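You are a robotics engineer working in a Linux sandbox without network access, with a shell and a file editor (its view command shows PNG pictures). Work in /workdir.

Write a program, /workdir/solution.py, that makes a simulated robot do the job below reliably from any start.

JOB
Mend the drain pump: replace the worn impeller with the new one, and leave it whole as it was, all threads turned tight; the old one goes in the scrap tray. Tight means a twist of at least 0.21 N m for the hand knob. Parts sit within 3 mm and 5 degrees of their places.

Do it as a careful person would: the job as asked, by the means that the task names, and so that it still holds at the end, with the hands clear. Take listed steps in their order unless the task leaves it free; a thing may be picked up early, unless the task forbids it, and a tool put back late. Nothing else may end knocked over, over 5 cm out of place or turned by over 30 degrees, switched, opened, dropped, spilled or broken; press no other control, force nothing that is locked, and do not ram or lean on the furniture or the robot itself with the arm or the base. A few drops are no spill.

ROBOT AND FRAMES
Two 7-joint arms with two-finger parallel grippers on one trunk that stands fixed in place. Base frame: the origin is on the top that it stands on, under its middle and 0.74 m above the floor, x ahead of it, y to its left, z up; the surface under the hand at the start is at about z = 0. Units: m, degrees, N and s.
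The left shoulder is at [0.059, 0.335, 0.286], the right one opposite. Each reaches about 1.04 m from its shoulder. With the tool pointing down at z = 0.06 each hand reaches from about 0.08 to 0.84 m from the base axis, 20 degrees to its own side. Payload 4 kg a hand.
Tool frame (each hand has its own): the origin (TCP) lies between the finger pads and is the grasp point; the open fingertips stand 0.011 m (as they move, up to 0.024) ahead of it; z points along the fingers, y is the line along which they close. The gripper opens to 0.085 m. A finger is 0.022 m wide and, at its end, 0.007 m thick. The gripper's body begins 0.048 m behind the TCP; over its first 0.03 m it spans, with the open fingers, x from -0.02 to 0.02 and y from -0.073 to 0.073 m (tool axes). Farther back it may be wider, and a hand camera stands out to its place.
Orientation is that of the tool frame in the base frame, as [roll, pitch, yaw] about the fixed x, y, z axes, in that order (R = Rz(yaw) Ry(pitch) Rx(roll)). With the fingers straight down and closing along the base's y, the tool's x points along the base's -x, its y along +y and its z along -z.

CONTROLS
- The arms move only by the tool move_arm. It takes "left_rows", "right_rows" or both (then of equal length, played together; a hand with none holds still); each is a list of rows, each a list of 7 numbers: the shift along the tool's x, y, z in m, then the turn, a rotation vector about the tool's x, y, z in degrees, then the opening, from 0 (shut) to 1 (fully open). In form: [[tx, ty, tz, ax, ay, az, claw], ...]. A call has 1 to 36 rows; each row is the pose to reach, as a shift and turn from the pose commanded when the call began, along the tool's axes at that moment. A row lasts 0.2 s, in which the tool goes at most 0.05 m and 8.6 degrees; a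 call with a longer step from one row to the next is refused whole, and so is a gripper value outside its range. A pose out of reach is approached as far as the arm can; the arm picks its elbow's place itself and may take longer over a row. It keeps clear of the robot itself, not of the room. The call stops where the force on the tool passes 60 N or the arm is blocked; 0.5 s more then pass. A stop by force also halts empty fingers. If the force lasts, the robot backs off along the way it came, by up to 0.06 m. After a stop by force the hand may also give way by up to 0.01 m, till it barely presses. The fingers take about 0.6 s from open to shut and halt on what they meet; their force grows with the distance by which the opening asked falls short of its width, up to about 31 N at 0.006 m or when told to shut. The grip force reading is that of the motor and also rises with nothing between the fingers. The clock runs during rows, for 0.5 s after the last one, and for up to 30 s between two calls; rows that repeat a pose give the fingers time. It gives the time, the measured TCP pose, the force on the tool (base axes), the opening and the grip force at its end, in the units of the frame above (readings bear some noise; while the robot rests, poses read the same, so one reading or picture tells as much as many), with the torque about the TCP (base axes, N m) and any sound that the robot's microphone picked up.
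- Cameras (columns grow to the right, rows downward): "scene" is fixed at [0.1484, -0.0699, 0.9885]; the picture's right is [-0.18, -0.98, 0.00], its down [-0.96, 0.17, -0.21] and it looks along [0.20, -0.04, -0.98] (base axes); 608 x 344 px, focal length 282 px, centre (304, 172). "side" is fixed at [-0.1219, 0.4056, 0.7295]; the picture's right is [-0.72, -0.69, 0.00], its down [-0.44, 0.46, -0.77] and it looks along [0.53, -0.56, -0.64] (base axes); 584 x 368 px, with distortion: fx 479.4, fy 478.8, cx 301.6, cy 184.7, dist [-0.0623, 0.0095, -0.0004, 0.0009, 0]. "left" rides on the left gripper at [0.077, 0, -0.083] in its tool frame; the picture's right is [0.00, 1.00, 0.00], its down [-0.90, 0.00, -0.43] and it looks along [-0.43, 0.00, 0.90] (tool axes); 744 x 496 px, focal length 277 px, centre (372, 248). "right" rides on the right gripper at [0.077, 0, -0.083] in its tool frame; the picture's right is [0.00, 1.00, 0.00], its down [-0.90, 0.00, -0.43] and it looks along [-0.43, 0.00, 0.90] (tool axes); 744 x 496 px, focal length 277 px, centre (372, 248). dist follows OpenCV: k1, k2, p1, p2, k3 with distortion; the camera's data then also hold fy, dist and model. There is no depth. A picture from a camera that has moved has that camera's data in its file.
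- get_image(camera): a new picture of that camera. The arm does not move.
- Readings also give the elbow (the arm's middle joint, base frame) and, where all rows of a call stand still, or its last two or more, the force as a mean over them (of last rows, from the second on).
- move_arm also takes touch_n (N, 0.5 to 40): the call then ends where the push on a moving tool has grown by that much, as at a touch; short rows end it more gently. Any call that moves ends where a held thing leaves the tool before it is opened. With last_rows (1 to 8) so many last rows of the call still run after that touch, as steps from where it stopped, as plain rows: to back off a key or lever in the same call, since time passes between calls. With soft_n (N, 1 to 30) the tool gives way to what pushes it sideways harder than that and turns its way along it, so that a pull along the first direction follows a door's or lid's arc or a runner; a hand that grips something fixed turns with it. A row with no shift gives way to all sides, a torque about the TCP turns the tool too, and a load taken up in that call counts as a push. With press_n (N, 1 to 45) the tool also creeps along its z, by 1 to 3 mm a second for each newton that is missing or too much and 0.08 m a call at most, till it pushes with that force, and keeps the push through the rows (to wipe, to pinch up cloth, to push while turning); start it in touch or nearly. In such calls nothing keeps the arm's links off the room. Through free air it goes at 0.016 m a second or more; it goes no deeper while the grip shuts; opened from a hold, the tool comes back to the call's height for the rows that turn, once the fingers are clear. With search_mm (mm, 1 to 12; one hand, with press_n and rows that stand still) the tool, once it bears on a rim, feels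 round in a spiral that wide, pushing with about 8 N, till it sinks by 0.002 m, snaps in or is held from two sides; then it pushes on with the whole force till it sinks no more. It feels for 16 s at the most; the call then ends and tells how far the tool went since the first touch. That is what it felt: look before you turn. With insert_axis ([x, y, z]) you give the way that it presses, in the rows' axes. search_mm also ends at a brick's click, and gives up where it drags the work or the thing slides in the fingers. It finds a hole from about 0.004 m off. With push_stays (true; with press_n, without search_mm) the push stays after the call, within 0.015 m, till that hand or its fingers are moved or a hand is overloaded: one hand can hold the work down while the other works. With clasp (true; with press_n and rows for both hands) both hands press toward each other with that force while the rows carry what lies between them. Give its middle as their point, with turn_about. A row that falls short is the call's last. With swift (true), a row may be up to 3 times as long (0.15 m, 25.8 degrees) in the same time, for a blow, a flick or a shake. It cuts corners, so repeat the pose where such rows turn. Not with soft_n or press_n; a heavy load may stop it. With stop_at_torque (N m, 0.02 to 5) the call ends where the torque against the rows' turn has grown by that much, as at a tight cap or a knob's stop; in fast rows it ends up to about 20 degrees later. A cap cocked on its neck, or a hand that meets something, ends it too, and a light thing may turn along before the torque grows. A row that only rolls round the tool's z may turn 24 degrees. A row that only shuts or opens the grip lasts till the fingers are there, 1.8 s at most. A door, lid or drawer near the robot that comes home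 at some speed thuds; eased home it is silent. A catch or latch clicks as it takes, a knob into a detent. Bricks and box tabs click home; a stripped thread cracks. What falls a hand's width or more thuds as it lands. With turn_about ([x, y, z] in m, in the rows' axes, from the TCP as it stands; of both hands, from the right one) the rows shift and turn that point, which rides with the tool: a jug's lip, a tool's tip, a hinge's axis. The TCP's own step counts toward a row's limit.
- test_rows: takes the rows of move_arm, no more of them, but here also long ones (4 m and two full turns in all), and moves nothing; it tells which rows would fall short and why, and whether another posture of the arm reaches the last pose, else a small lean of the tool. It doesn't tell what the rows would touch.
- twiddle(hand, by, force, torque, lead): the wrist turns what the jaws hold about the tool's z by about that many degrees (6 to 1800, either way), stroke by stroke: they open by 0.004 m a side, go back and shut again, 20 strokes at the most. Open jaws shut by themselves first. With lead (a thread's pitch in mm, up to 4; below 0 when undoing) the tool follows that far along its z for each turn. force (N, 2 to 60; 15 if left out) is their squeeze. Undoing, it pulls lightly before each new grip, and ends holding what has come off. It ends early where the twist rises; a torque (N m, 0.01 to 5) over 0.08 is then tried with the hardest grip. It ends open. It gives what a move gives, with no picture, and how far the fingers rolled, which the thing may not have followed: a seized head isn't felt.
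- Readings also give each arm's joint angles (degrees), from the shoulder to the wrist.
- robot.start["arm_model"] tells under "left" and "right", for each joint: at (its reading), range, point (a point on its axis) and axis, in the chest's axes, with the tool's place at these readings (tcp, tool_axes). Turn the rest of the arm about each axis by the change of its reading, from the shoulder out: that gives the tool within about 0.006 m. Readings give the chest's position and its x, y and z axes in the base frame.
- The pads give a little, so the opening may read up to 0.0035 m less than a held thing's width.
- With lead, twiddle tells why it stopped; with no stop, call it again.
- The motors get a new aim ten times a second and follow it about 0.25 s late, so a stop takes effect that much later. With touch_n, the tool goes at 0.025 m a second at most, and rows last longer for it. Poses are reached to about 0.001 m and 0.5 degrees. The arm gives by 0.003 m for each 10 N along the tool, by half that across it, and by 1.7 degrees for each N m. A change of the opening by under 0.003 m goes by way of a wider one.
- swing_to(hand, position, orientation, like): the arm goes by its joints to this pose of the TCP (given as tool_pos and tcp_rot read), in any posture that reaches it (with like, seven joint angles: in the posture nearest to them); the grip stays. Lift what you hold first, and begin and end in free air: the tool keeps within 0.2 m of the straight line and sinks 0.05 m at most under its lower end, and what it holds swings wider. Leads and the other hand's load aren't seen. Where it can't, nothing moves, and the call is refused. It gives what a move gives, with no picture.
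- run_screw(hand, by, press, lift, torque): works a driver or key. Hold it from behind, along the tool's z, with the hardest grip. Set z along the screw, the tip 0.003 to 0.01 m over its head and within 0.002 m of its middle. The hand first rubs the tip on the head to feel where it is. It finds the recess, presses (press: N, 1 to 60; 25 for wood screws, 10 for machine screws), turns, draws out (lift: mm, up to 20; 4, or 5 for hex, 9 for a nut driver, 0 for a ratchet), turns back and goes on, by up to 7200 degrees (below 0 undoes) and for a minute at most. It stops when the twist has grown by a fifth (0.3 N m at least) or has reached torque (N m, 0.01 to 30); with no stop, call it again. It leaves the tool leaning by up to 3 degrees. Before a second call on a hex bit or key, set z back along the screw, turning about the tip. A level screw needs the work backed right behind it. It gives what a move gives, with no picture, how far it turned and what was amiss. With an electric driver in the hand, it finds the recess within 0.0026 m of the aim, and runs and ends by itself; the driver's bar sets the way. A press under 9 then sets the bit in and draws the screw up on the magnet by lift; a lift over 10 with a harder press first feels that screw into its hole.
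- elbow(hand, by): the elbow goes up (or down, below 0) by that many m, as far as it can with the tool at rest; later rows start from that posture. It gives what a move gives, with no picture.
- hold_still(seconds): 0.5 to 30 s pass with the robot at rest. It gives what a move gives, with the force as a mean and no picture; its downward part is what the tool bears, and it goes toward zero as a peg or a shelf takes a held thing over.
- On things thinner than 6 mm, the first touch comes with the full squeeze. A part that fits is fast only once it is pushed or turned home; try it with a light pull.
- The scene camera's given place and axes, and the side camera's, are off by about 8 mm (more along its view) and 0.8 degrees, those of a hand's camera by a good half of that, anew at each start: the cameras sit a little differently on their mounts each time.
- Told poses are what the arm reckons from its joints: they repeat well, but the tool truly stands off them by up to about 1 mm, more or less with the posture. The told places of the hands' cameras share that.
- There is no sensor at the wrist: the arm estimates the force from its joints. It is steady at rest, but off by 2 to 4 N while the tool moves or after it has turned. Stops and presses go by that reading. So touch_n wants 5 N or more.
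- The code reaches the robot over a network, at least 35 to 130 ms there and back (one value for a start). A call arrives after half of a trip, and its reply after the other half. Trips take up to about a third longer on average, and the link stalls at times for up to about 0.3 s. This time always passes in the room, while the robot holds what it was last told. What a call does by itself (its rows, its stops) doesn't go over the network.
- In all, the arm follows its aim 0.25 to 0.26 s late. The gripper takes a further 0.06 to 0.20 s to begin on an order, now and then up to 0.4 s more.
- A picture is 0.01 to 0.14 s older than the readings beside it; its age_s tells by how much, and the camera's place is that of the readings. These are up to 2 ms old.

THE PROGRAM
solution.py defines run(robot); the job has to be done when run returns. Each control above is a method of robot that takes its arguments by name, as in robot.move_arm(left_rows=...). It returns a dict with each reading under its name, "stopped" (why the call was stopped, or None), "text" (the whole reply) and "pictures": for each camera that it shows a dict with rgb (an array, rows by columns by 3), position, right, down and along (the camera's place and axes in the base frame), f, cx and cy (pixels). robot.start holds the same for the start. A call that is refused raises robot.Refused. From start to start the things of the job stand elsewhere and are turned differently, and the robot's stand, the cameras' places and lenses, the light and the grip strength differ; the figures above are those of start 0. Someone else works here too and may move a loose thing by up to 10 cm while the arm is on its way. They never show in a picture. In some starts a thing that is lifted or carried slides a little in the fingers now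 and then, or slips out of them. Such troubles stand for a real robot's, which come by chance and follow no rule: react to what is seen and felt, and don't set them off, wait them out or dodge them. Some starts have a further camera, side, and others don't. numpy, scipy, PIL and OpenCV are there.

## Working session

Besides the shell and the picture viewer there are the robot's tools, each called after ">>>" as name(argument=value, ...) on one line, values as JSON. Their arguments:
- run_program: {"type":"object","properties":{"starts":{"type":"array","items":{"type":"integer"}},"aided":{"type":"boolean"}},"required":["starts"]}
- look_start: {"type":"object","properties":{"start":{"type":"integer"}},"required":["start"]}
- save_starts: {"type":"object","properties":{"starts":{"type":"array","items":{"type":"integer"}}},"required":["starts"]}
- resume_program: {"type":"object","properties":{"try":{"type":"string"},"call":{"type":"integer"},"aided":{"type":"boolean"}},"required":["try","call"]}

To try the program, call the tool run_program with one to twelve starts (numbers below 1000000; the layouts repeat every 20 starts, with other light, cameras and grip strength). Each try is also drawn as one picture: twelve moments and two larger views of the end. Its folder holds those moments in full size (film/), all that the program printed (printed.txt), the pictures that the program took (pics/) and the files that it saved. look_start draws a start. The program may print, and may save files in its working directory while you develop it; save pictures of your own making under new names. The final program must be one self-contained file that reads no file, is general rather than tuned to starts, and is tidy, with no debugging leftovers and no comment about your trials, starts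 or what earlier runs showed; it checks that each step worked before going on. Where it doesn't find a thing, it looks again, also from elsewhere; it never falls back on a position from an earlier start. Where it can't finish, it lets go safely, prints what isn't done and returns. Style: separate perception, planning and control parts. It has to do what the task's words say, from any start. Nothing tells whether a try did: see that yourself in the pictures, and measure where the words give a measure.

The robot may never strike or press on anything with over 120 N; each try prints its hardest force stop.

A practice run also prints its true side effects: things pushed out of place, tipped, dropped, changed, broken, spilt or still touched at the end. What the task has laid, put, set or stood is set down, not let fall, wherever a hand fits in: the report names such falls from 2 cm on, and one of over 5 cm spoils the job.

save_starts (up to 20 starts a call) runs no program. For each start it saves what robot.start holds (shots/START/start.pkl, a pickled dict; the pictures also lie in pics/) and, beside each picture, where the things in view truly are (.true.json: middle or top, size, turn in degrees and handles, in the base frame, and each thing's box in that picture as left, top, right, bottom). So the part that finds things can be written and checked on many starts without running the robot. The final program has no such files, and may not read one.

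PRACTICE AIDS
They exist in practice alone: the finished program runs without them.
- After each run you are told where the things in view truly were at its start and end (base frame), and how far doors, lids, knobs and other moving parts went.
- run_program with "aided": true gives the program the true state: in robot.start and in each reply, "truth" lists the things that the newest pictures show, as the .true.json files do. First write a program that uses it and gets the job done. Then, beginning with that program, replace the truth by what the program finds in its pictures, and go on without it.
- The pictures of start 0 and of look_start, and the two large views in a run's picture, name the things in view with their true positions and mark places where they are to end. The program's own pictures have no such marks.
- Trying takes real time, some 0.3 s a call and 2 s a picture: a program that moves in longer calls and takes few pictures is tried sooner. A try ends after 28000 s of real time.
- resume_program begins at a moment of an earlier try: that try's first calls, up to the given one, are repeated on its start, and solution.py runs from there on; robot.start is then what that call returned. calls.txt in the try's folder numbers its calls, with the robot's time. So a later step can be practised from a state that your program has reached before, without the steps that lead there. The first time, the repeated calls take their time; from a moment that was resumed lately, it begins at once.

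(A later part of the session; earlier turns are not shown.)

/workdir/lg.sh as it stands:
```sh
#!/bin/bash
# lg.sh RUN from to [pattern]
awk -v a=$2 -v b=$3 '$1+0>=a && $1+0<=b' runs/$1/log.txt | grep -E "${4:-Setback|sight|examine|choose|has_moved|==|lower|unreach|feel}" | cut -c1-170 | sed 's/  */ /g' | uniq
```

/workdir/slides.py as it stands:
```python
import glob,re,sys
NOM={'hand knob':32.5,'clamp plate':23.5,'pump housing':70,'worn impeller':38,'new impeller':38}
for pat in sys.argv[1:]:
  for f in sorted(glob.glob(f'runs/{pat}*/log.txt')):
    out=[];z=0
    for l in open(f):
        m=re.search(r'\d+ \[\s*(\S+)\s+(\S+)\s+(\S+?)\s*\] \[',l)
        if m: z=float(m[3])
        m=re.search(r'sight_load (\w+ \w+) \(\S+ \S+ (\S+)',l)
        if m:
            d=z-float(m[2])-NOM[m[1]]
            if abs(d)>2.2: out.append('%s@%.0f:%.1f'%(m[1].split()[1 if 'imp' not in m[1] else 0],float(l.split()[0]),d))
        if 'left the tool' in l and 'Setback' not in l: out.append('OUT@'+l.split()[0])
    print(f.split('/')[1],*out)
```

>>> run_program(starts=[112,113,114,115,116,117,118,119,120,121,122,123])

```text
start 112: the program ran to its end; ended at 946 s after 484 calls; force stops 0; side effects: none; picture: runs/017_start112/film.png
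truly, at the start (base frame, m): new impeller middle [0.268, -0.022, 0.014], turned 98.0 degrees; pump housing middle [0.311, 0.1, 0.094], turned -90.0 degrees; clamp plate middle [0.325, 0.1, 0.108], turned -90.0 degrees; hand knob middle [0.325, 0.146, 0.116], turned -90.0 degrees; hand knob middle [0.325, 0.054, 0.116], turned -90.0 degrees; bomba scrap top [0.395, -0.19, 0.004], turned -90.0 degrees; leaflet middle [0.521, 0.111, 0.133], turned -89.0 degrees; scrap tray middle [0.395, -0.19, 0.012], turned -90.0 degrees
truly, at the end (base frame, m): new impeller middle [0.325, 0.1, 0.078], turned 90.0 degrees; pump housing middle [0.311, 0.1, 0.094], turned -91.0 degrees; clamp plate middle [0.325, 0.099, 0.108], turned -90.0 degrees; hand knob middle [0.325, 0.146, 0.116], turned 18.0 degrees; hand knob middle [0.325, 0.054, 0.116], turned 13.0 degrees; worn impeller middle [0.398, -0.189, 0.018], turned -91.0 degrees; bomba scrap top [0.395, -0.19, 0.004], turned -90.0 degrees; scrap tray middle [0.395, -0.19, 0.012], turned -90.0 degrees; leaflet middle [0.521, 0.111, 0.133], turned -89.0 degrees
 946.3 The pump is mended.

start 113: the program ran to its end; ended at 899 s after 475 calls; force stops 0; side effects: none; picture: runs/017_start113/film.png
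truly, at the start (base frame, m): new impeller middle [0.271, -0.124, 0.014], turned 113.0 degrees; pump housing middle [0.311, 0.05, 0.094], turned -90.0 degrees; clamp plate middle [0.325, 0.05, 0.108], turned -90.0 degrees; hand knob middle [0.325, 0.096, 0.116], turned -90.0 degrees; hand knob middle [0.325, 0.004, 0.116], turned -90.0 degrees; bomba scrap top [0.375, -0.162, 0.004], turned 3.0 degrees; leaflet middle [0.573, 0.104, 0.133], turned -87.0 degrees; scrap tray middle [0.375, -0.162, 0.012], turned 3.0 degrees
truly, at the end (base frame, m): new impeller middle [0.325, 0.05, 0.078], turned 90.0 degrees; pump housing middle [0.311, 0.05, 0.094], turned -90.0 degrees; clamp plate middle [0.325, 0.051, 0.108], turned -90.0 degrees; hand knob middle [0.325, 0.096, 0.116], turned 17.0 degrees; hand knob middle [0.325, 0.004, 0.116], turned 28.0 degrees; worn impeller middle [0.375, -0.161, 0.018], turned -88.0 degrees; bomba scrap top [0.375, -0.162, 0.004], turned 3.0 degrees; scrap tray middle [0.375, -0.162, 0.012], turned 3.0 degrees; leaflet middle [0.573, 0.104, 0.133], turned -87.0 degrees
 898.5 The pump is mended.

start 114: the program ran to its end; ended at 907 s after 484 calls; force stops 0; side effects: none; picture: runs/017_start114/film.png
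truly, at the start (base frame, m): new impeller middle [0.188, 0.134, 0.014], turned 58.0 degrees; pump housing middle [0.311, 0.1, 0.094], turned -90.0 degrees; clamp plate middle [0.325, 0.1, 0.108], turned -90.0 degrees; hand knob middle [0.325, 0.146, 0.116], turned -90.0 degrees; hand knob middle [0.325, 0.054, 0.116], turned -90.0 degrees; worn impeller middle [0.325, 0.1, 0.078], turned -90.0 degrees; bomba scrap top [0.259, -0.082, 0.004], turned 100.0 degrees; leaflet middle [0.518, 0.213, 0.133], turned -96.0 degrees; scrap tray middle [0.259, -0.082, 0.012], turned 100.0 degrees
truly, at the end (base frame, m): new impeller middle [0.325, 0.1, 0.078], turned 90.0 degrees; pump housing middle [0.311, 0.1, 0.094], turned -90.0 degrees; clamp plate middle [0.325, 0.1, 0.108], turned -90.0 degrees; hand knob middle [0.325, 0.146, 0.116], turned 20.0 degrees; hand knob middle [0.325, 0.054, 0.116], turned 63.0 degrees; worn impeller middle [0.259, -0.082, 0.018], turned -81.0 degrees; bomba scrap top [0.259, -0.082, 0.004], turned 99.0 degrees; scrap tray middle [0.259, -0.082, 0.012], turned 99.0 degrees
 906.7 The pump is mended.

start 115: the program ran to its end; ended at 916 s after 485 calls; force stops 0; side effects: none; picture: runs/017_start115/film.png
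truly, at the start (base frame, m): new impeller middle [0.318, 0.018, 0.014], turned 116.0 degrees; pump housing middle [0.311, 0.2, 0.094], turned -90.0 degrees; clamp plate middle [0.325, 0.2, 0.108], turned -90.0 degrees; hand knob middle [0.325, 0.246, 0.116], turned -90.0 degrees; hand knob middle [0.325, 0.154, 0.116], turned -90.0 degrees; bomba scrap top [0.189, -0.036, 0.004], turned 168.0 degrees; leaflet middle [0.592, 0.211, 0.133], turned -93.0 degrees
truly, at the end (base frame, m): new impeller middle [0.325, 0.2, 0.078], turned 90.0 degrees; pump housing middle [0.311, 0.2, 0.094], turned -90.0 degrees; clamp plate middle [0.325, 0.2, 0.108], turned -90.0 degrees; hand knob middle [0.325, 0.246, 0.116], turned 28.0 degrees; hand knob middle [0.325, 0.154, 0.116], turned -53.0 degrees; worn impeller middle [0.188, -0.035, 0.018], turned -102.0 degrees; bomba scrap top [0.189, -0.036, 0.004], turned 168.0 degrees; scrap tray middle [0.189, -0.036, 0.012], turned 168.0 degrees
 916.1 The pump is mended.

start 116: the program ran to its end; ended at 949 s after 484 calls; force stops 0; side effects: none; picture: runs/017_start116/film.png
truly, at the start (base frame, m): new impeller middle [0.222, -0.045, 0.014], turned 161.0 degrees; pump housing middle [0.311, 0.1, 0.094], turned -90.0 degrees; clamp plate middle [0.325, 0.1, 0.108], turned -90.0 degrees; hand knob middle [0.325, 0.146, 0.116], turned -90.0 degrees; hand knob middle [0.325, 0.054, 0.116], turned -90.0 degrees; bomba scrap top [0.395, -0.19, 0.004], turned -90.0 degrees; scrap tray middle [0.395, -0.19, 0.012], turned -90.0 degrees; leaflet middle [0.585, 0.153, 0.133], turned -100.0 degrees
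truly, at the end (base frame, m): new impeller middle [0.325, 0.1, 0.078], turned 180.0 degrees; pump housing middle [0.311, 0.1, 0.094], turned -90.0 degrees; clamp plate middle [0.325, 0.1, 0.108], turned -90.0 degrees; hand knob middle [0.325, 0.146, 0.116], turned 19.0 degrees; hand knob middle [0.325, 0.054, 0.116], turned 23.0 degrees; worn impeller middle [0.395, -0.19, 0.018], turned -90.0 degrees; bomba scrap top [0.395, -0.19, 0.004], turned -90.0 degrees; scrap tray middle [0.395, -0.19, 0.012], turned -90.0 degrees
 949.4 The pump is mended.

start 117: the program ran to its end; ended at 874 s after 479 calls; force stops 0; side effects: none; picture: runs/017_start117/film.png
truly, at the start (base frame, m): new impeller middle [0.399, 0.13, 0.014], turned 95.0 degrees; pump housing middle [0.311, 0.0, 0.094], turned -90.0 degrees; clamp plate middle [0.325, 0.0, 0.108], turned -90.0 degrees; hand knob middle [0.325, 0.046, 0.116], turned -90.0 degrees; hand knob middle [0.325, -0.046, 0.116], turned -90.0 degrees; bomba scrap top [0.371, -0.149, 0.004], turned 68.0 degrees; leaflet middle [0.592, -0.098, 0.133], turned -89.0 degrees; scrap tray middle [0.371, -0.149, 0.012], turned 68.0 degrees
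truly, at the end (base frame, m): new impeller middle [0.325, 0.0, 0.078], turned 89.0 degrees; pump housing middle [0.31, 0.0, 0.094], turned -90.0 degrees; clamp plate middle [0.325, 0.0, 0.108], turned -90.0 degrees; hand knob middle [0.325, 0.046, 0.116], turned 17.0 degrees; hand knob middle [0.325, -0.046, 0.116], turned 56.0 degrees; worn impeller middle [0.371, -0.149, 0.018], turned -82.0 degrees; bomba scrap top [0.371, -0.149, 0.004], turned 68.0 degrees; scrap tray middle [0.371, -0.149, 0.012], turned 68.0 degrees; leaflet middle [0.592, -0.098, 0.133], turned -89.0 degrees
 874.4 The pump is mended.

start 118: the program ran to its end; ended at 908 s after 484 calls; force stops 0; side effects: none; picture: runs/017_start118/film.png
truly, at the start (base frame, m): new impeller middle [0.185, -0.076, 0.014], turned 83.0 degrees; pump housing middle [0.311, 0.15, 0.094], turned -90.0 degrees; clamp plate middle [0.325, 0.15, 0.108], turned -90.0 degrees; hand knob middle [0.325, 0.196, 0.116], turned -90.0 degrees; hand knob middle [0.325, 0.104, 0.116], turned -90.0 degrees; bomba scrap top [0.395, -0.14, 0.004], turned -90.0 degrees; scrap tray middle [0.395, -0.14, 0.012], turned -90.0 degrees; leaflet middle [0.621, 0.08, 0.133], turned -90.0 degrees
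truly, at the end (base frame, m): new impeller middle [0.325, 0.15, 0.078], turned 91.0 degrees; pump housing middle [0.311, 0.15, 0.094], turned -90.0 degrees; clamp plate middle [0.325, 0.15, 0.108], turned -90.0 degrees; hand knob middle [0.325, 0.196, 0.116], turned 26.0 degrees; hand knob middle [0.325, 0.104, 0.116], turned 68.0 degrees; worn impeller middle [0.395, -0.14, 0.018], turned -90.0 degrees; bomba scrap top [0.395, -0.14, 0.004], turned -90.0 degrees; scrap tray middle [0.395, -0.14, 0.012], turned -90.0 degrees; leaflet middle [0.621, 0.08, 0.133], turned -90.0 degrees
 908.0 The pump is mended.

start 119: the program ran to its end; ended at 914 s after 482 calls; force stops 0; side effects: none; picture: runs/017_start119/film.png
truly, at the start (base frame, m): new impeller middle [0.367, -0.116, 0.014], turned -120.0 degrees; pump housing middle [0.261, 0.2, 0.094], turned -90.0 degrees; clamp plate middle [0.275, 0.2, 0.108], turned -90.0 degrees; hand knob middle [0.275, 0.246, 0.116], turned -90.0 degrees; hand knob middle [0.275, 0.154, 0.116], turned -90.0 degrees; bomba scrap top [0.342, 0.04, 0.004], turned 138.0 degrees; scrap tray middle [0.342, 0.04, 0.012], turned 138.0 degrees; leaflet middle [0.555, 0.198, 0.133], turned -94.0 degrees
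truly, at the end (base frame, m): new impeller middle [0.275, 0.2, 0.078], turned -90.0 degrees; pump housing middle [0.261, 0.2, 0.094], turned -90.0 degrees; clamp plate middle [0.275, 0.2, 0.108], turned -90.0 degrees; hand knob middle [0.275, 0.246, 0.116], turned 34.0 degrees; hand knob middle [0.275, 0.154, 0.116], turned 65.0 degrees; worn impeller middle [0.342, 0.041, 0.018], turned -104.0 degrees; bomba scrap top [0.342, 0.04, 0.004], turned 138.0 degrees; scrap tray middle [0.342, 0.04, 0.012], turned 138.0 degrees
 914.1 The pump is mended.

start 120: the program ran to its end; ended at 918 s after 484 calls; force stops 0; side effects: none; picture: runs/017_start120/film.png
truly, at the start (base frame, m): new impeller middle [0.231, 0.039, 0.014], turned -157.0 degrees; pump housing middle [0.311, 0.0, 0.094], turned -90.0 degrees; clamp plate middle [0.325, 0.0, 0.108], turned -90.0 degrees; hand knob middle [0.325, 0.046, 0.116], turned -90.0 degrees; hand knob middle [0.325, -0.046, 0.116], turned -90.0 degrees; bomba scrap top [0.383, -0.173, 0.004], turned 22.0 degrees; leaflet middle [0.588, -0.03, 0.133], turned -89.0 degrees; scrap tray middle [0.383, -0.173, 0.012], turned 22.0 degrees
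truly, at the end (base frame, m): new impeller middle [0.325, 0.0, 0.078], turned 179.0 degrees; pump housing middle [0.311, 0.001, 0.094], turned -90.0 degrees; clamp plate middle [0.325, 0.0, 0.108], turned -90.0 degrees; hand knob middle [0.325, 0.046, 0.116], turned 51.0 degrees; hand knob middle [0.325, -0.046, 0.116], turned 17.0 degrees; worn impeller middle [0.384, -0.173, 0.018], turned -99.0 degrees; bomba scrap top [0.383, -0.173, 0.004], turned 22.0 degrees; scrap tray middle [0.383, -0.173, 0.012], turned 22.0 degrees; leaflet middle [0.588, -0.03, 0.133], turned -89.0 degrees
 917.6 The pump is mended.

start 121: the program ran to its end; ended at 889 s after 479 calls; force stops 0; side effects: none; picture: runs/017_start121/film.png
truly, at the start (base frame, m): new impeller middle [0.157, -0.036, 0.014], turned 21.0 degrees; pump housing middle [0.311, 0.1, 0.094], turned -90.0 degrees; clamp plate middle [0.325, 0.1, 0.108], turned -90.0 degrees; hand knob middle [0.325, 0.146, 0.116], turned -90.0 degrees; hand knob middle [0.325, 0.054, 0.116], turned -90.0 degrees; bomba scrap top [0.395, -0.19, 0.004], turned -90.0 degrees; scrap tray middle [0.395, -0.19, 0.012], turned -90.0 degrees; leaflet middle [0.516, 0.133, 0.133], turned -77.0 degrees
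truly, at the end (base frame, m): new impeller middle [0.325, 0.1, 0.078], turned 1.0 degrees; pump housing middle [0.311, 0.1, 0.094], turned -89.0 degrees; clamp plate middle [0.325, 0.1, 0.108], turned -90.0 degrees; hand knob middle [0.325, 0.146, 0.116], turned 23.0 degrees; hand knob middle [0.325, 0.054, 0.116], turned 29.0 degrees; worn impeller middle [0.396, -0.19, 0.018], turned -91.0 degrees; bomba scrap top [0.395, -0.19, 0.004], turned -90.0 degrees; scrap tray middle [0.395, -0.19, 0.012], turned -90.0 degrees; leaflet middle [0.516, 0.133, 0.133], turned -77.0 degrees
 888.6 The pump is mended.

start 122: the program ran to its end; ended at 908 s after 485 calls; force stops 0; side effects: none; picture: runs/017_start122/film.png
truly, at the start (base frame, m): new impeller middle [0.19, 0.168, 0.014], turned 56.0 degrees; pump housing middle [0.261, 0.05, 0.094], turned -90.0 degrees; clamp plate middle [0.275, 0.05, 0.108], turned -90.0 degrees; hand knob middle [0.275, 0.096, 0.116], turned -90.0 degrees; hand knob middle [0.275, 0.004, 0.116], turned -90.0 degrees; bomba scrap top [0.327, -0.159, 0.004], turned -92.0 degrees; leaflet middle [0.517, -0.029, 0.133], turned -94.0 degrees; scrap tray middle [0.327, -0.159, 0.012], turned -92.0 degrees
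truly, at the end (base frame, m): new impeller middle [0.275, 0.05, 0.078], turned 89.0 degrees; pump housing middle [0.261, 0.05, 0.094], turned -90.0 degrees; clamp plate middle [0.274, 0.05, 0.108], turned -90.0 degrees; hand knob middle [0.275, 0.096, 0.116], turned 62.0 degrees; hand knob middle [0.275, 0.004, 0.116], turned 94.0 degrees; worn impeller middle [0.328, -0.159, 0.018], turned -90.0 degrees; bomba scrap top [0.327, -0.159, 0.004], turned -91.0 degrees; scrap tray middle [0.327, -0.159, 0.012], turned -91.0 degrees; leaflet middle [0.517, -0.029, 0.133], turned -94.0 degrees
 907.5 The pump is mended.

start 123: the program ran to its end; ended at 108 s after 71 calls; force stops 0; side effects: none; picture: runs/017_start123/film.png
truly, at the start (base frame, m): new impeller middle [0.229, -0.178, 0.014], turned 99.0 degrees; pump housing middle [0.311, 0.0, 0.094], turned -90.0 degrees; clamp plate middle [0.325, 0.0, 0.108], turned -90.0 degrees; hand knob middle [0.325, 0.046, 0.116], turned -90.0 degrees; hand knob middle [0.325, -0.046, 0.116], turned -90.0 degrees; bomba scrap top [0.395, -0.29, 0.004], turned -90.0 degrees; leaflet middle [0.54, 0.044, 0.133], turned -82.0 degrees; scrap tray middle [0.395, -0.29, 0.012], turned -90.0 degrees
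truly, at the end (base frame, m): new impeller middle [0.229, -0.178, 0.014], turned 99.0 degrees; pump housing middle [0.311, 0.0, 0.094], turned -90.0 degrees; clamp plate middle [0.325, 0.0, 0.108], turned -90.0 degrees; hand knob middle [0.325, 0.046, 0.116], turned -90.0 degrees; hand knob middle [0.325, -0.046, 0.116], turned -90.0 degrees; bomba scrap top [0.395, -0.29, 0.004], turned -90.0 degrees; leaflet middle [0.54, 0.044, 0.133], turned -82.0 degrees; scrap tray middle [0.395, -0.29, 0.012], turned -90.0 degrees
  28.2 Setback: the arm was stopped: stopped in row 3 (right hand): the arm was blocked; the commanded pose is now the measured one
  75.5 Setback: the arm fell short of its aim
  81.5 Setback: the arm fell short of its aim
  87.7 Setback: the arm fell short of its aim
  94.0 Setback: the arm fell short of its aim
 100.2 Setback: the arm fell short of its aim
 107.5 Not done: take off hand knob 1; take off hand knob 2; take off the clamp plate; take off the pump housing; put the worn impeller in the scrap tray; fit the new impeller; fit the pump housing; fit the clamp plate; start hand knob 1 on its stud; run hand knob 1 down; start hand knob 2 on its stud; run hand knob 2 down; turn both hand knobs tight; check the finished work
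```

>>> run_program(starts=[124,125,126,127,128,129,130,131,132,133,134,135])

```text
start 124: the program ran to its end; ended at 941 s after 482 calls; force stops 0; side effects: none; picture: runs/018_start124/film.png
truly, at the start (base frame, m): new impeller middle [0.42, 0.091, 0.014], turned 167.0 degrees; pump housing middle [0.311, 0.05, 0.094], turned -90.0 degrees; clamp plate middle [0.325, 0.05, 0.108], turned -90.0 degrees; hand knob middle [0.325, 0.096, 0.116], turned -90.0 degrees; hand knob middle [0.325, 0.004, 0.116], turned -90.0 degrees; bomba scrap top [0.389, -0.093, 0.004], turned 151.0 degrees; leaflet middle [0.602, 0.091, 0.133], turned -92.0 degrees; scrap tray middle [0.389, -0.093, 0.012], turned 151.0 degrees
truly, at the end (base frame, m): new impeller middle [0.325, 0.05, 0.078], turned -179.0 degrees; pump housing middle [0.311, 0.05, 0.094], turned -90.0 degrees; clamp plate middle [0.325, 0.05, 0.108], turned -90.0 degrees; hand knob middle [0.325, 0.096, 0.116], turned 18.0 degrees; hand knob middle [0.325, 0.004, 0.116], turned 11.0 degrees; worn impeller middle [0.391, -0.094, 0.018], turned -89.0 degrees; bomba scrap top [0.389, -0.093, 0.004], turned 151.0 degrees; scrap tray middle [0.389, -0.093, 0.012], turned 151.0 degrees; leaflet middle [0.602, 0.091, 0.133], turned -92.0 degrees
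 941.2 The pump is mended.

start 125: the program ran to its end; ended at 942 s after 488 calls; force stops 0; side effects: none; picture: runs/018_start125/film.png
truly, at the start (base frame, m): new impeller middle [0.207, 0.273, 0.014], turned -177.0 degrees; pump housing middle [0.211, 0.15, 0.094], turned -90.0 degrees; clamp plate middle [0.225, 0.15, 0.108], turned -90.0 degrees; hand knob middle [0.225, 0.196, 0.116], turned -90.0 degrees; hand knob middle [0.225, 0.104, 0.116], turned -90.0 degrees; worn impeller middle [0.225, 0.15, 0.078], turned -90.0 degrees; bomba scrap top [0.295, -0.14, 0.004], turned -90.0 degrees; leaflet middle [0.472, 0.176, 0.133], turned -101.0 degrees; scrap tray middle [0.295, -0.14, 0.012], turned -90.0 degrees
truly, at the end (base frame, m): new impeller middle [0.225, 0.15, 0.078], turned -179.0 degrees; pump housing middle [0.211, 0.15, 0.094], turned -90.0 degrees; clamp plate middle [0.225, 0.15, 0.108], turned -90.0 degrees; hand knob middle [0.225, 0.196, 0.116], turned -74.0 degrees; hand knob middle [0.225, 0.104, 0.116], turned -71.0 degrees; worn impeller middle [0.295, -0.14, 0.018], turned -90.0 degrees; bomba scrap top [0.295, -0.14, 0.004], turned -90.0 degrees; scrap tray middle [0.295, -0.14, 0.012], turned -90.0 degrees; leaflet middle [0.472, 0.176, 0.133], turned -101.0 degrees
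 942.3 The pump is mended.

start 126: the program ran to its end; ended at 966 s after 490 calls; force stops 0; side effects: none; picture: runs/018_start126/film.png
truly, at the start (base frame, m): new impeller middle [0.133, 0.067, 0.014], turned -173.0 degrees; pump housing middle [0.261, 0.15, 0.094], turned -90.0 degrees; clamp plate middle [0.275, 0.15, 0.108], turned -90.0 degrees; hand knob middle [0.275, 0.196, 0.116], turned -90.0 degrees; hand knob middle [0.275, 0.104, 0.116], turned -90.0 degrees; bomba scrap top [0.345, -0.14, 0.004], turned -90.0 degrees; leaflet middle [0.499, 0.233, 0.133], turned -72.0 degrees; scrap tray middle [0.345, -0.14, 0.012], turned -90.0 degrees
truly, at the end (base frame, m): new impeller middle [0.275, 0.15, 0.078], turned -179.0 degrees; pump housing middle [0.261, 0.15, 0.094], turned -90.0 degrees; clamp plate middle [0.275, 0.15, 0.108], turned -90.0 degrees; hand knob middle [0.275, 0.196, 0.116], turned -82.0 degrees; hand knob middle [0.275, 0.104, 0.116], turned -50.0 degrees; worn impeller middle [0.345, -0.14, 0.018], turned -90.0 degrees; bomba scrap top [0.345, -0.14, 0.004], turned -90.0 degrees; scrap tray middle [0.345, -0.14, 0.012], turned -90.0 degrees
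 966.4 The pump is mended.

start 127: the program ran to its end; ended at 1028 s after 530 calls; force stops 0; side effects: none; picture: runs/018_start127/film.png
truly, at the start (base frame, m): new impeller middle [0.214, 0.091, 0.014], turned 125.0 degrees; pump housing middle [0.311, 0.1, 0.094], turned -90.0 degrees; clamp plate middle [0.325, 0.1, 0.108], turned -90.0 degrees; hand knob middle [0.325, 0.146, 0.116], turned -90.0 degrees; hand knob middle [0.325, 0.054, 0.116], turned -90.0 degrees; bomba scrap top [0.395, -0.19, 0.004], turned -90.0 degrees; leaflet middle [0.599, 0.102, 0.133], turned -94.0 degrees; scrap tray middle [0.395, -0.19, 0.012], turned -90.0 degrees
truly, at the end (base frame, m): new impeller middle [0.325, 0.1, 0.078], turned 89.0 degrees; pump housing middle [0.311, 0.101, 0.094], turned -90.0 degrees; clamp plate middle [0.325, 0.1, 0.108], turned -90.0 degrees; hand knob middle [0.325, 0.146, 0.116], turned 53.0 degrees; hand knob middle [0.325, 0.054, 0.116], turned 64.0 degrees; worn impeller middle [0.396, -0.19, 0.018], turned -90.0 degrees; bomba scrap top [0.395, -0.19, 0.004], turned -90.0 degrees; scrap tray middle [0.395, -0.19, 0.012], turned -90.0 degrees; leaflet middle [0.599, 0.102, 0.133], turned -94.0 degrees
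 520.1 Setback: the pump housing doesn't go into its seat
1028.4 The pump is mended.

start 128: the program ran to its end; ended at 937 s after 476 calls; force stops 0; side effects: none; picture: runs/018_start128/film.png
truly, at the start (base frame, m): new impeller middle [0.412, -0.019, 0.014], turned 37.0 degrees; pump housing middle [0.311, 0.15, 0.094], turned -90.0 degrees; clamp plate middle [0.325, 0.15, 0.108], turned -90.0 degrees; hand knob middle [0.325, 0.196, 0.116], turned -90.0 degrees; hand knob middle [0.325, 0.104, 0.116], turned -90.0 degrees; bomba scrap top [0.395, -0.14, 0.004], turned -90.0 degrees; leaflet middle [0.499, 0.248, 0.133], turned -89.0 degrees; scrap tray middle [0.395, -0.14, 0.012], turned -90.0 degrees
truly, at the end (base frame, m): new impeller middle [0.325, 0.15, 0.078], turned 89.0 degrees; pump housing middle [0.311, 0.15, 0.094], turned -90.0 degrees; clamp plate middle [0.325, 0.15, 0.108], turned -90.0 degrees; hand knob middle [0.325, 0.196, 0.116], turned 25.0 degrees; hand knob middle [0.325, 0.104, 0.116], turned 71.0 degrees; worn impeller middle [0.395, -0.139, 0.018], turned -89.0 degrees; bomba scrap top [0.395, -0.14, 0.004], turned -90.0 degrees; scrap tray middle [0.395, -0.14, 0.012], turned -90.0 degrees; leaflet middle [0.499, 0.248, 0.133], turned -89.0 degrees
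 937.4 The pump is mended.

start 129: the program ran to its end; ended at 912 s after 476 calls; force stops 0; side effects: none; picture: runs/018_start129/film.png
truly, at the start (base frame, m): new impeller middle [0.346, 0.003, 0.014], turned 48.0 degrees; pump housing middle [0.311, 0.15, 0.094], turned -90.0 degrees; clamp plate middle [0.325, 0.15, 0.108], turned -90.0 degrees; hand knob middle [0.325, 0.196, 0.116], turned -90.0 degrees; hand knob middle [0.325, 0.104, 0.116], turned -90.0 degrees; bomba scrap top [0.198, -0.065, 0.004], turned -162.0 degrees; leaflet middle [0.541, 0.135, 0.133], turned -86.0 degrees; scrap tray middle [0.198, -0.065, 0.012], turned -162.0 degrees
truly, at the end (base frame, m): new impeller middle [0.325, 0.15, 0.078], turned 90.0 degrees; pump housing middle [0.311, 0.15, 0.094], turned -90.0 degrees; clamp plate middle [0.326, 0.15, 0.108], turned -90.0 degrees; hand knob middle [0.325, 0.196, 0.116], turned 23.0 degrees; hand knob middle [0.325, 0.104, 0.116], turned 69.0 degrees; worn impeller middle [0.198, -0.063, 0.018], turned -102.0 degrees; bomba scrap top [0.198, -0.065, 0.004], turned -162.0 degrees; scrap tray middle [0.198, -0.065, 0.012], turned -162.0 degrees; leaflet middle [0.541, 0.135, 0.133], turned -86.0 degrees
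 911.9 The pump is mended.

start 130: the program ran to its end; ended at 943 s after 485 calls; force stops 0; side effects: none; picture: runs/018_start130/film.png
truly, at the start (base frame, m): new impeller middle [0.225, 0.03, 0.014], turned -44.0 degrees; pump housing middle [0.211, 0.15, 0.094], turned -90.0 degrees; clamp plate middle [0.225, 0.15, 0.108], turned -90.0 degrees; hand knob middle [0.225, 0.196, 0.116], turned -90.0 degrees; hand knob middle [0.225, 0.104, 0.116], turned -90.0 degrees; bomba scrap top [0.295, -0.14, 0.004], turned -90.0 degrees; leaflet middle [0.442, 0.208, 0.133], turned -80.0 degrees; scrap tray middle [0.295, -0.14, 0.012], turned -90.0 degrees
truly, at the end (base frame, m): new impeller middle [0.225, 0.15, 0.078], turned -91.0 degrees; pump housing middle [0.211, 0.151, 0.094], turned -90.0 degrees; clamp plate middle [0.225, 0.15, 0.108], turned -90.0 degrees; hand knob middle [0.225, 0.196, 0.116], turned -1.0 degrees; hand knob middle [0.225, 0.104, 0.116], turned -149.0 degrees; worn impeller middle [0.295, -0.14, 0.018], turned -90.0 degrees; bomba scrap top [0.295, -0.14, 0.004], turned -90.0 degrees; scrap tray middle [0.295, -0.14, 0.012], turned -90.0 degrees; leaflet middle [0.442, 0.208, 0.133], turned -80.0 degrees
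 942.7 The pump is mended.

start 131: the program ran to its end; ended at 898 s after 476 calls; force stops 0; side effects: none; picture: runs/018_start131/film.png
truly, at the start (base frame, m): new impeller middle [0.135, -0.05, 0.014], turned 177.0 degrees; pump housing middle [0.311, 0.1, 0.094], turned -90.0 degrees; clamp plate middle [0.325, 0.1, 0.108], turned -90.0 degrees; hand knob middle [0.325, 0.146, 0.116], turned -90.0 degrees; hand knob middle [0.325, 0.054, 0.116], turned -90.0 degrees; bomba scrap top [0.395, -0.19, 0.004], turned -90.0 degrees; leaflet middle [0.575, 0.176, 0.133], turned -81.0 degrees; scrap tray middle [0.395, -0.19, 0.012], turned -90.0 degrees
truly, at the end (base frame, m): new impeller middle [0.325, 0.1, 0.078], turned 180.0 degrees; pump housing middle [0.311, 0.1, 0.094], turned -90.0 degrees; clamp plate middle [0.324, 0.1, 0.108], turned -90.0 degrees; hand knob middle [0.325, 0.146, 0.116], turned 22.0 degrees; hand knob middle [0.325, 0.054, 0.116], turned 29.0 degrees; worn impeller middle [0.395, -0.19, 0.018], turned -91.0 degrees; bomba scrap top [0.395, -0.19, 0.004], turned -90.0 degrees; scrap tray middle [0.395, -0.19, 0.012], turned -90.0 degrees
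 898.1 The pump is mended.

start 132: the program ran to its end; ended at 1020 s after 531 calls; force stops 0; side effects: none; picture: runs/018_start132/film.png
truly, at the start (base frame, m): new impeller middle [0.268, -0.022, 0.014], turned 98.0 degrees; pump housing middle [0.311, 0.1, 0.094], turned -90.0 degrees; clamp plate middle [0.325, 0.1, 0.108], turned -90.0 degrees; hand knob middle [0.325, 0.146, 0.116], turned -90.0 degrees; hand knob middle [0.325, 0.054, 0.116], turned -90.0 degrees; bomba scrap top [0.395, -0.19, 0.004], turned -90.0 degrees; leaflet middle [0.521, 0.111, 0.133], turned -89.0 degrees; scrap tray middle [0.395, -0.19, 0.012], turned -90.0 degrees
truly, at the end (base frame, m): new impeller middle [0.325, 0.1, 0.078], turned 91.0 degrees; pump housing middle [0.311, 0.101, 0.094], turned -90.0 degrees; clamp plate middle [0.324, 0.1, 0.108], turned -90.0 degrees; hand knob middle [0.325, 0.146, 0.116], turned 4.0 degrees; hand knob middle [0.325, 0.054, 0.116], turned 3.0 degrees; worn impeller middle [0.397, -0.189, 0.018], turned -91.0 degrees; bomba scrap top [0.395, -0.19, 0.004], turned -90.0 degrees; scrap tray middle [0.395, -0.19, 0.012], turned -90.0 degrees; leaflet middle [0.521, 0.111, 0.133], turned -89.0 degrees
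 484.2 Setback: the pump housing can't be fitted with this grasp
1019.6 The pump is mended.

start 133: the program ran to its end; ended at 914 s after 479 calls; force stops 0; side effects: none; picture: runs/018_start133/film.png
truly, at the start (base frame, m): new impeller middle [0.271, -0.124, 0.014], turned 113.0 degrees; pump housing middle [0.311, 0.05, 0.094], turned -90.0 degrees; clamp plate middle [0.325, 0.05, 0.108], turned -90.0 degrees; hand knob middle [0.325, 0.096, 0.116], turned -90.0 degrees; hand knob middle [0.325, 0.004, 0.116], turned -90.0 degrees; worn impeller middle [0.325, 0.05, 0.078], turned -90.0 degrees; bomba scrap top [0.375, -0.162, 0.004], turned 3.0 degrees; leaflet middle [0.573, 0.103, 0.133], turned -88.0 degrees; scrap tray middle [0.375, -0.162, 0.012], turned 3.0 degrees
truly, at the end (base frame, m): new impeller middle [0.325, 0.05, 0.078], turned 90.0 degrees; pump housing middle [0.311, 0.051, 0.094], turned -90.0 degrees; clamp plate middle [0.324, 0.05, 0.108], turned -90.0 degrees; hand knob middle [0.325, 0.096, 0.116], turned 22.0 degrees; hand knob middle [0.325, 0.004, 0.116], turned 22.0 degrees; worn impeller middle [0.375, -0.162, 0.018], turned -88.0 degrees; bomba scrap top [0.375, -0.162, 0.004], turned 3.0 degrees; scrap tray middle [0.375, -0.162, 0.012], turned 3.0 degrees; leaflet middle [0.573, 0.103, 0.133], turned -88.0 degrees
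 914.4 The pump is mended.

start 134: the program ran to its end; ended at 904 s after 483 calls; force stops 0; side effects: none; picture: runs/018_start134/film.png
truly, at the start (base frame, m): new impeller middle [0.188, 0.134, 0.014], turned 58.0 degrees; pump housing middle [0.311, 0.1, 0.094], turned -90.0 degrees; clamp plate middle [0.325, 0.1, 0.108], turned -90.0 degrees; hand knob middle [0.325, 0.146, 0.116], turned -90.0 degrees; hand knob middle [0.325, 0.054, 0.116], turned -90.0 degrees; bomba scrap top [0.259, -0.082, 0.004], turned 100.0 degrees; leaflet middle [0.518, 0.213, 0.133], turned -96.0 degrees; scrap tray middle [0.259, -0.082, 0.012], turned 100.0 degrees
truly, at the end (base frame, m): new impeller middle [0.325, 0.1, 0.078], turned 90.0 degrees; pump housing middle [0.311, 0.1, 0.094], turned -90.0 degrees; clamp plate middle [0.326, 0.1, 0.108], turned -90.0 degrees; hand knob middle [0.325, 0.146, 0.116], turned 19.0 degrees; hand knob middle [0.325, 0.054, 0.116], turned 58.0 degrees; worn impeller middle [0.261, -0.082, 0.018], turned -82.0 degrees; bomba scrap top [0.259, -0.082, 0.004], turned 100.0 degrees; scrap tray middle [0.259, -0.082, 0.012], turned 100.0 degrees
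 904.3 The pump is mended.

start 135: the program ran to its end; ended at 901 s after 477 calls; force stops 0; side effects: none; picture: runs/018_start135/film.png
truly, at the start (base frame, m): new impeller middle [0.318, 0.018, 0.014], turned 116.0 degrees; pump housing middle [0.311, 0.2, 0.094], turned -90.0 degrees; clamp plate middle [0.325, 0.2, 0.108], turned -90.0 degrees; hand knob middle [0.325, 0.246, 0.116], turned -90.0 degrees; hand knob middle [0.325, 0.154, 0.116], turned -90.0 degrees; bomba scrap top [0.189, -0.036, 0.004], turned 168.0 degrees; scrap tray middle [0.189, -0.036, 0.012], turned 168.0 degrees; leaflet middle [0.592, 0.211, 0.133], turned -93.0 degrees
truly, at the end (base frame, m): new impeller middle [0.325, 0.201, 0.078], turned 90.0 degrees; pump housing middle [0.311, 0.201, 0.094], turned -90.0 degrees; clamp plate middle [0.325, 0.201, 0.108], turned -90.0 degrees; hand knob middle [0.325, 0.246, 0.116], turned 27.0 degrees; hand knob middle [0.325, 0.154, 0.116], turned 138.0 degrees; worn impeller middle [0.19, -0.036, 0.018], turned -101.0 degrees; bomba scrap top [0.189, -0.036, 0.004], turned 168.0 degrees; scrap tray middle [0.189, -0.036, 0.012], turned 168.0 degrees
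 900.6 The pump is mended.
```

```bash
cd /workdir && python slides.py 017 018
```

```text
017_start112
017_start113
017_start114 knob@329:2.6 knob@336:2.6 new@453:3.2
017_start115
017_start116
017_start117
017_start118
017_start119
017_start120
017_start121 knob@192:4.3 housing@492:10.3 housing@496:11.1
017_start122
017_start123
018_start124
018_start125
018_start126
018_start127 housing@520:18.9 housing@532:18.9 housing@539:19.4
018_start128
018_start129 new@466:2.4
018_start130
018_start131
018_start132
018_start133
018_start134
018_start135
```

```bash
cd /workdir && ./lg.sh 017_start123 0 82 '.' | cut -c1-150 | grep -v note; echo; ./lg.sh 018_start127 488 521 '.' | cut -c1-150; echo; ./lg.sh 018_start132 478 485 '.' | cut -c1-190
```

```text
 0.0 == find the pump
 0.0 route top 420 [4, 10, 1] pic -1 0.0s
 1.4 travel 0 [ 358.1 -288.3 338.7] [-179.7, 0.0, -179.8] F [-0.4, -0.2, -0.2] op 0.0851 q7 131.4
 4.1 travel 0 [ 358.1 -288.3 338.6] [-179.8, 0.0, -179.8] F [-0.4, -1.5, 0.6] op 0.0851 q7 131.4
 5.3 travel 0 [ 358.1 -288.4 338.7] [-179.7, 0.0, -179.8] F [-0.5, -1.3, 0.3] op 0.0851 q7 131.4
 5.3 route top 339 [1, 5, 1] pic -1 0.0s
 6.0 travel 1 [ 358.1 -288.4 338.7] [-179.8, 0.0, -179.8] F [-0.5, -1.5, 0.4] op 0.0851 q7 131.4
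 8.4 travel 5 [ 300.6 -120.2 338.7] [-179.9, 0.0, -179.9] F [-0.8, -0.8, 0.9] op 0.0851 q7 120.2
 10.3 travel 3 [ 300.4 -119.9 329.7] [-179.9, 0.0, -179.8] F [0.0, -0.6, 0.5] op 0.0851 q7 120.0
 10.3 route top 330 [1, 4, 4] pic 0 0.0s
 14.9 travel 1 [ 300.5 -120. 329.7] [180.0, 0.0, -179.9] F [0.1, 0.1, 0.3] op 0.0851 q7 120.0
 20.7 travel 4 [353. -16.4 329.3] [176.0, -21.2, 179.6] F [-1.0, 1.4, 0.5] op 0.0851 q7 102.8
 23.0 travel 6 [361.6 -2.6 177. ] [175.2, -24.4, 179.6] F [0.7, 1.2, 0.3] op 0.0851 q7 97.6
 23.0 route top 200 [1, 4, 1] pic 1 0.0s
 24.4 travel 1 [361.6 -2.5 177. ] [175.2, -24.5, 179.6] F [0.7, 1.3, 0.0] op 0.0851 q7 97.6
 26.3 travel 4 [328.9 -1.5 201.8] [174.5, -1.1, -178.3] F [0.2, 0.3, 0.8] op 0.0851 q7 90.0
 28.2 travel 3 [328.9 -1.5 201.7] [174.5, -1.1, -178.3] F [-0.1, 0.1, 0.9] op 0.0851 q7 90.0 stops so far: 1 stopped in row 3 (right hand): the arm wa
 28.2 Setback: the arm was stopped: stopped in row 3 (right hand): the arm was blocked; the commanded pose is now the measured one
 28.2 route top 202 [1] pic 1 0.0s
 29.4 travel 3 [328.9 -1.5 201.7] [174.5, -1.1, -178.3] F [0.3, 0.1, 0.5] op 0.0851 q7 90.0 stops so far: 1
 29.4 == find the pump
 29.4 route top 420 [1] pic 1 0.0s
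 30.6 travel 0 [328.9 -1.5 201.7] [174.5, -1.1, -178.3] F [0.0, 0.0, 0.5] op 0.0851 q7 90.0 stops so far: 1
 30.6 route top 330 [4, 4, 1] pic 1 0.0s
 31.4 travel 4 [328.9 -1.5 201.7] [174.5, -1.1, -178.3] F [-0.2, -0.2, 0.5] op 0.0851 q7 90.0 stops so far: 1
 32.7 travel 4 [ 299.2 -120.5 201.8] [179.8, 0.1, 179.8] F [0.4, -1.5, 0.3] op 0.0851 q7 90.4 stops so far: 1
 33.9 travel 3 [ 299.6 -120. 201.7] [180.0, 0.0, 179.8] F [0.1, -1.3, -0.5] op 0.0851 q7 90.4 stops so far: 1
 33.9 route top 202 [1, 4, 1] pic 2 0.0s
 38.8 travel 1 [ 299.6 -120. 201.7] [180.0, 0.0, 179.8] F [1.2, -1.5, -0.7] op 0.0851 q7 90.4 stops so far: 1
 40.1 travel 4 [344.1 -32.2 202.1] [-180.0, -17.8, 179.7] F [0.2, -0.8, 1.7] op 0.0851 q7 93.6 stops so far: 1
 41.3 travel 3 [348.1 -33.2 175.4] [180.0, -17.6, 179.7] F [-0.5, 0.5, 1.1] op 0.0851 q7 93.4 stops so far: 1
 41.3 route top 200 [1, 3, 1] pic 3 0.0s
 42.2 travel 1 [347.2 -33.1 200.6] [179.9, -17.5, 179.7] F [0.4, 0.1, 0.7] op 0.0851 q7 93.8 stops so far: 1
 43.0 travel 3 [347.7 -31.4 200.3] [179.9, -16.8, 179.6] F [-0.7, 0.6, 1.0] op 0.0851 q7 93.4 stops so far: 1
 44.1 travel 3 [340.7 -31.2 176.2] [179.9, -16.8, 179.7] F [0.2, -0.4, 1.3] op 0.0851 q7 92.2 stops so far: 1
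 44.1 route top 200 [1, 12, 1] pic 4 0.0s
 45.0 travel 1 [341. -31.2 200.4] [179.8, -16.7, 179.7] F [-0.4, 1.4, 0.0] op 0.0851 q7 92.7 stops so far: 1
 47.6 travel 12 [331.8 -7.7 200.9] [179.7, -5.8, 118.3] F [-0.4, -0.7, 2.5] op 0.0851 q7 25.5 stops so far: 1
 48.3 travel 3 [333.6 -7.7 195.6] [179.7, -5.7, 118.4] F [-0.3, 0.1, 2.0] op 0.0851 q7 25.4 stops so far: 1
 48.3 route top 200 [1, 15, 1] pic 5 0.0s
 49.2 travel 1 [333.3 -7.9 200. ] [179.7, -5.8, 118.4] F [-1.4, 0.4, 2.2] op 0.0851 q7 25.7 stops so far: 1
 50.6 travel 15 [332.9 -7.4 200.2] [179.4, -5.6, 102.5] F [0.4, -0.7, 2.8] op 0.0851 q7 4.7 stops so far: 1
 51.3 travel 3 [335.1 -7.1 193.3] [179.4, -5.6, 102.0] F [-0.4, -1.4, 2.5] op 0.0851 q7 2.5 stops so far: 1
 51.3 route top 200 [1, 25, 1] pic 6 0.0s
 52.2 travel 1 [334.4 -7.4 200. ] [179.4, -5.6, 102.0] F [-0.4, -0.3, 2.5] op 0.0851 q7 2.9 stops so far: 1
 53.4 travel 25 [334.8 -7.4 200.5] [179.3, -5.6, 86.6] F [-1.5, 0.2, 2.7] op 0.0851 q7 -10.4 stops so far: 1
 54.2 travel 3 [335.2 -8.8 192.5] [179.4, -5.6, 86.7] F [-1.0, -0.7, 3.0] op 0.0851 q7 -10.8 stops so far: 1
 54.2 place_pump (324.8 -0.9 0.0 y0.7 t0) pic 7 0.0s
 54.2 find_pump None [-0.00348073 0.0014725 -0.00233444 0.37955603 -0.2604081 -0.98999684] pic 7 9.0s
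 54.2 == find the scrap tray and the new impeller
 54.2 sight leaflet True (447.3 32.3 0.0 y8.7 t0) a0.86 pic 7 4.4s
 54.2 sight scrap tray True (400.1 -290.6 0.0 y90.5 t0) a0.86 pic 7 4.9s
 54.2 sight new impeller True (230.1 -180.9 0.0 y9.1 t0) a0.59 pic 7 4.2s
 54.2 == take off hand knob 1
 54.2 route top 200 [1, 20, 1] pic 7 0.1s
 73.4 travel 1 [335.3 -8.1 199.7] [179.3, -5.7, 86.7] F [-0.6, -1.5, 2.7] op 0.0851 q7 -10.3 stops so far: 1
 74.7 travel 20 [335.9 -7.1 200.4] [179.4, -6.1, 82.6] F [-0.6, 0.0, 2.9] op 0.0393 q7 -12.8 stops so far: 1
 75.5 travel 3 [337.6 -5.6 194.9] [179.4, -6.1, 82.1] F [0.0, -1.2, 3.8] op 0.0393 q7 -14.6 stops so far: 1
 75.5 Setback: the arm fell short of its aim
 75.5 route top 200 [1] pic 7 0.0s
 76.6 travel 3 [337.5 -5.7 199.9] [179.4, -6.1, 82.1] F [-1.5, -0.2, 2.1] op 0.0393 q7 -14.2 stops so far: 1
 76.6 route top 200 [1] pic 7 0.0s
 78.2 travel 3 [337.5 -5.7 199.7] [179.4, -6.1, 82.1] F [-1.6, -0.2, 2.0] op 0.0851 q7 -14.2 stops so far: 1
 78.2 sight hand knob True (324.2 45.1 104.0 y55.5 t0) seated a0.94 pic 8 0.2s
 78.2 == take off hand knob 1
 78.2 route top 200 [1, 22, 1] pic 8 0.1s
 79.4 travel 1 [337.5 -5.7 199.7] [179.4, -6.1, 82.1] F [-1.6, -0.3, 1.8] op 0.0851 q7 -14.2 stops so far: 1
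 80.7 travel 22 [340. -4.9 201.2] [179.2, -6.6, 78.0] F [-0.2, -0.2, 3.4] op 0.0389 q7 -17.8 stops so far: 1
 81.5 travel 3 [341.5 -3.7 195.9] [179.3, -6.7, 77.5] F [-0.6, -0.2, 3.2] op 0.0389 q7 -19.0 stops so far: 1
 81.5 Setback: the arm fell short of its aim
 81.5 route top 200 [1] pic 8 0.0s

 489.1 feel 7 [400. -50.5 70.4] [180.0, -0.3, -179.6] F [0.9, -0.3, 0.1] op 0.04 q7 115.8
 489.1 has_moved pump housing False a0.77 pic 34 0.1s
 490.5 grip 1 [400. -50.6 70.3] [180.0, -0.2, -179.7] F [1.2, 0.0, -0.2] op 0.0239 q7 115.7
 493.5 feel 12 [400.3 -50.5 115.7] [180.0, -0.2, -179.7] F [0.0, -0.2, -1.9] op 0.0239 q7 118.4
 493.5 route top 201 [1, 16, 5] pic 34 0.1s
 493.5 choose (325.1 100.2 128.0 y0.1 t180) pic 34 0.1s
 493.5 route top 201 [1, 16, 2] pic 34 0.1s
 494.6 travel 1 [400.2 -50.6 115.2] [180.0, -0.2, -179.7] F [-0.1, -0.3, -1.8] op 0.0239 q7 118.4
 499.1 travel 16 [324.7 98.2 201.6] [179.9, -0.1, -179.7] F [-0.7, -0.7, -2.6] op 0.0239 q7 104.3
 500.5 travel 4 [324.5 98.1 185.5] [179.9, -0.1, -179.7] F [-0.3, 0.8, -0.7] op 0.0239 q7 103.6
 501.7 travel 3 [325. 100.4 185.3] [179.9, -0.1, -179.7] F [-0.6, 0.4, -1.3] op 0.0239 q7 103.6
 501.7 sight_load pump housing (324.9 100.5 115.3 y0.3 t0) a0.05 pic 35 0.3s
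 501.7 route top 173 [1] pic 35 0.0s
 503.3 travel 3 [324.8 100.6 173.5] [179.9, -0.3, -179.7] F [-1.6, 0.8, -1.7] op 0.0239 q7 103.3
 505.1 feel 26 [324.7 101. 167.8] [179.9, -0.1, -179.7] F [-0.4, 0.1, 0.8] op 0.0239 q7 102.9 stopped in row 6 (right hand): the force on the tool cha
 506.1 gives 2 [324.8 101.1 167.6] [180.0, -0.2, -179.7] F [-0.8, -0.6, 4.3] op 0.0239 q7 102.9
 506.9 gives 1 [324.8 101.1 167.7] [179.9, -0.1, -179.7] F [-0.4, -0.2, 1.1] op 0.0239 q7 102.8
 506.9 sight_load pump housing (324.7 101.2 97.7 y0.3 t0) a0.13 pic 36 0.3s
 506.9 lower 39.7 pic 36 0.7s
 520.1 wiggle_in 5 [321. 101.1 151.9] [-179.7, -0.2, 179.7] F [-0.6, -1.3, 1.5] op 0.0239 q7 101.0 the right tool went since the first touch: [-0.0038
 520.1 sight_load pump housing (321.1 100.5 63.0 y-0.2 t0) a0.49 pic 37 0.4s
 520.1 Setback: the pump housing doesn't go into its seat

 478.1 travel 3 [131.4 15.2 100.1] [-179.9, 0.1, -120.2] F [0.6, 0.2, 1.5] op 0.04 q7 120.4
 480.1 feel 7 [131. 14.8 70.2] [-179.9, 0.1, -120.2] F [0.3, -1.4, 0.2] op 0.04 q7 116.1
 480.1 has_moved pump housing False a0.81 pic 35 0.1s
 481.2 grip 1 [131.1 14.8 70.4] [-179.9, 0.1, -120.2] F [0.1, -1.8, -0.6] op 0.0236 q7 116.1
 484.2 feel 12 [131.5 15.2 114.8] [-179.9, 0.2, -120.2] F [-0.5, 1.3, -1.7] op 0.0236 q7 122.9
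 484.2 choose None pic 35 0.0s
 484.2 Setback: the pump housing can't be fitted with this grasp
```

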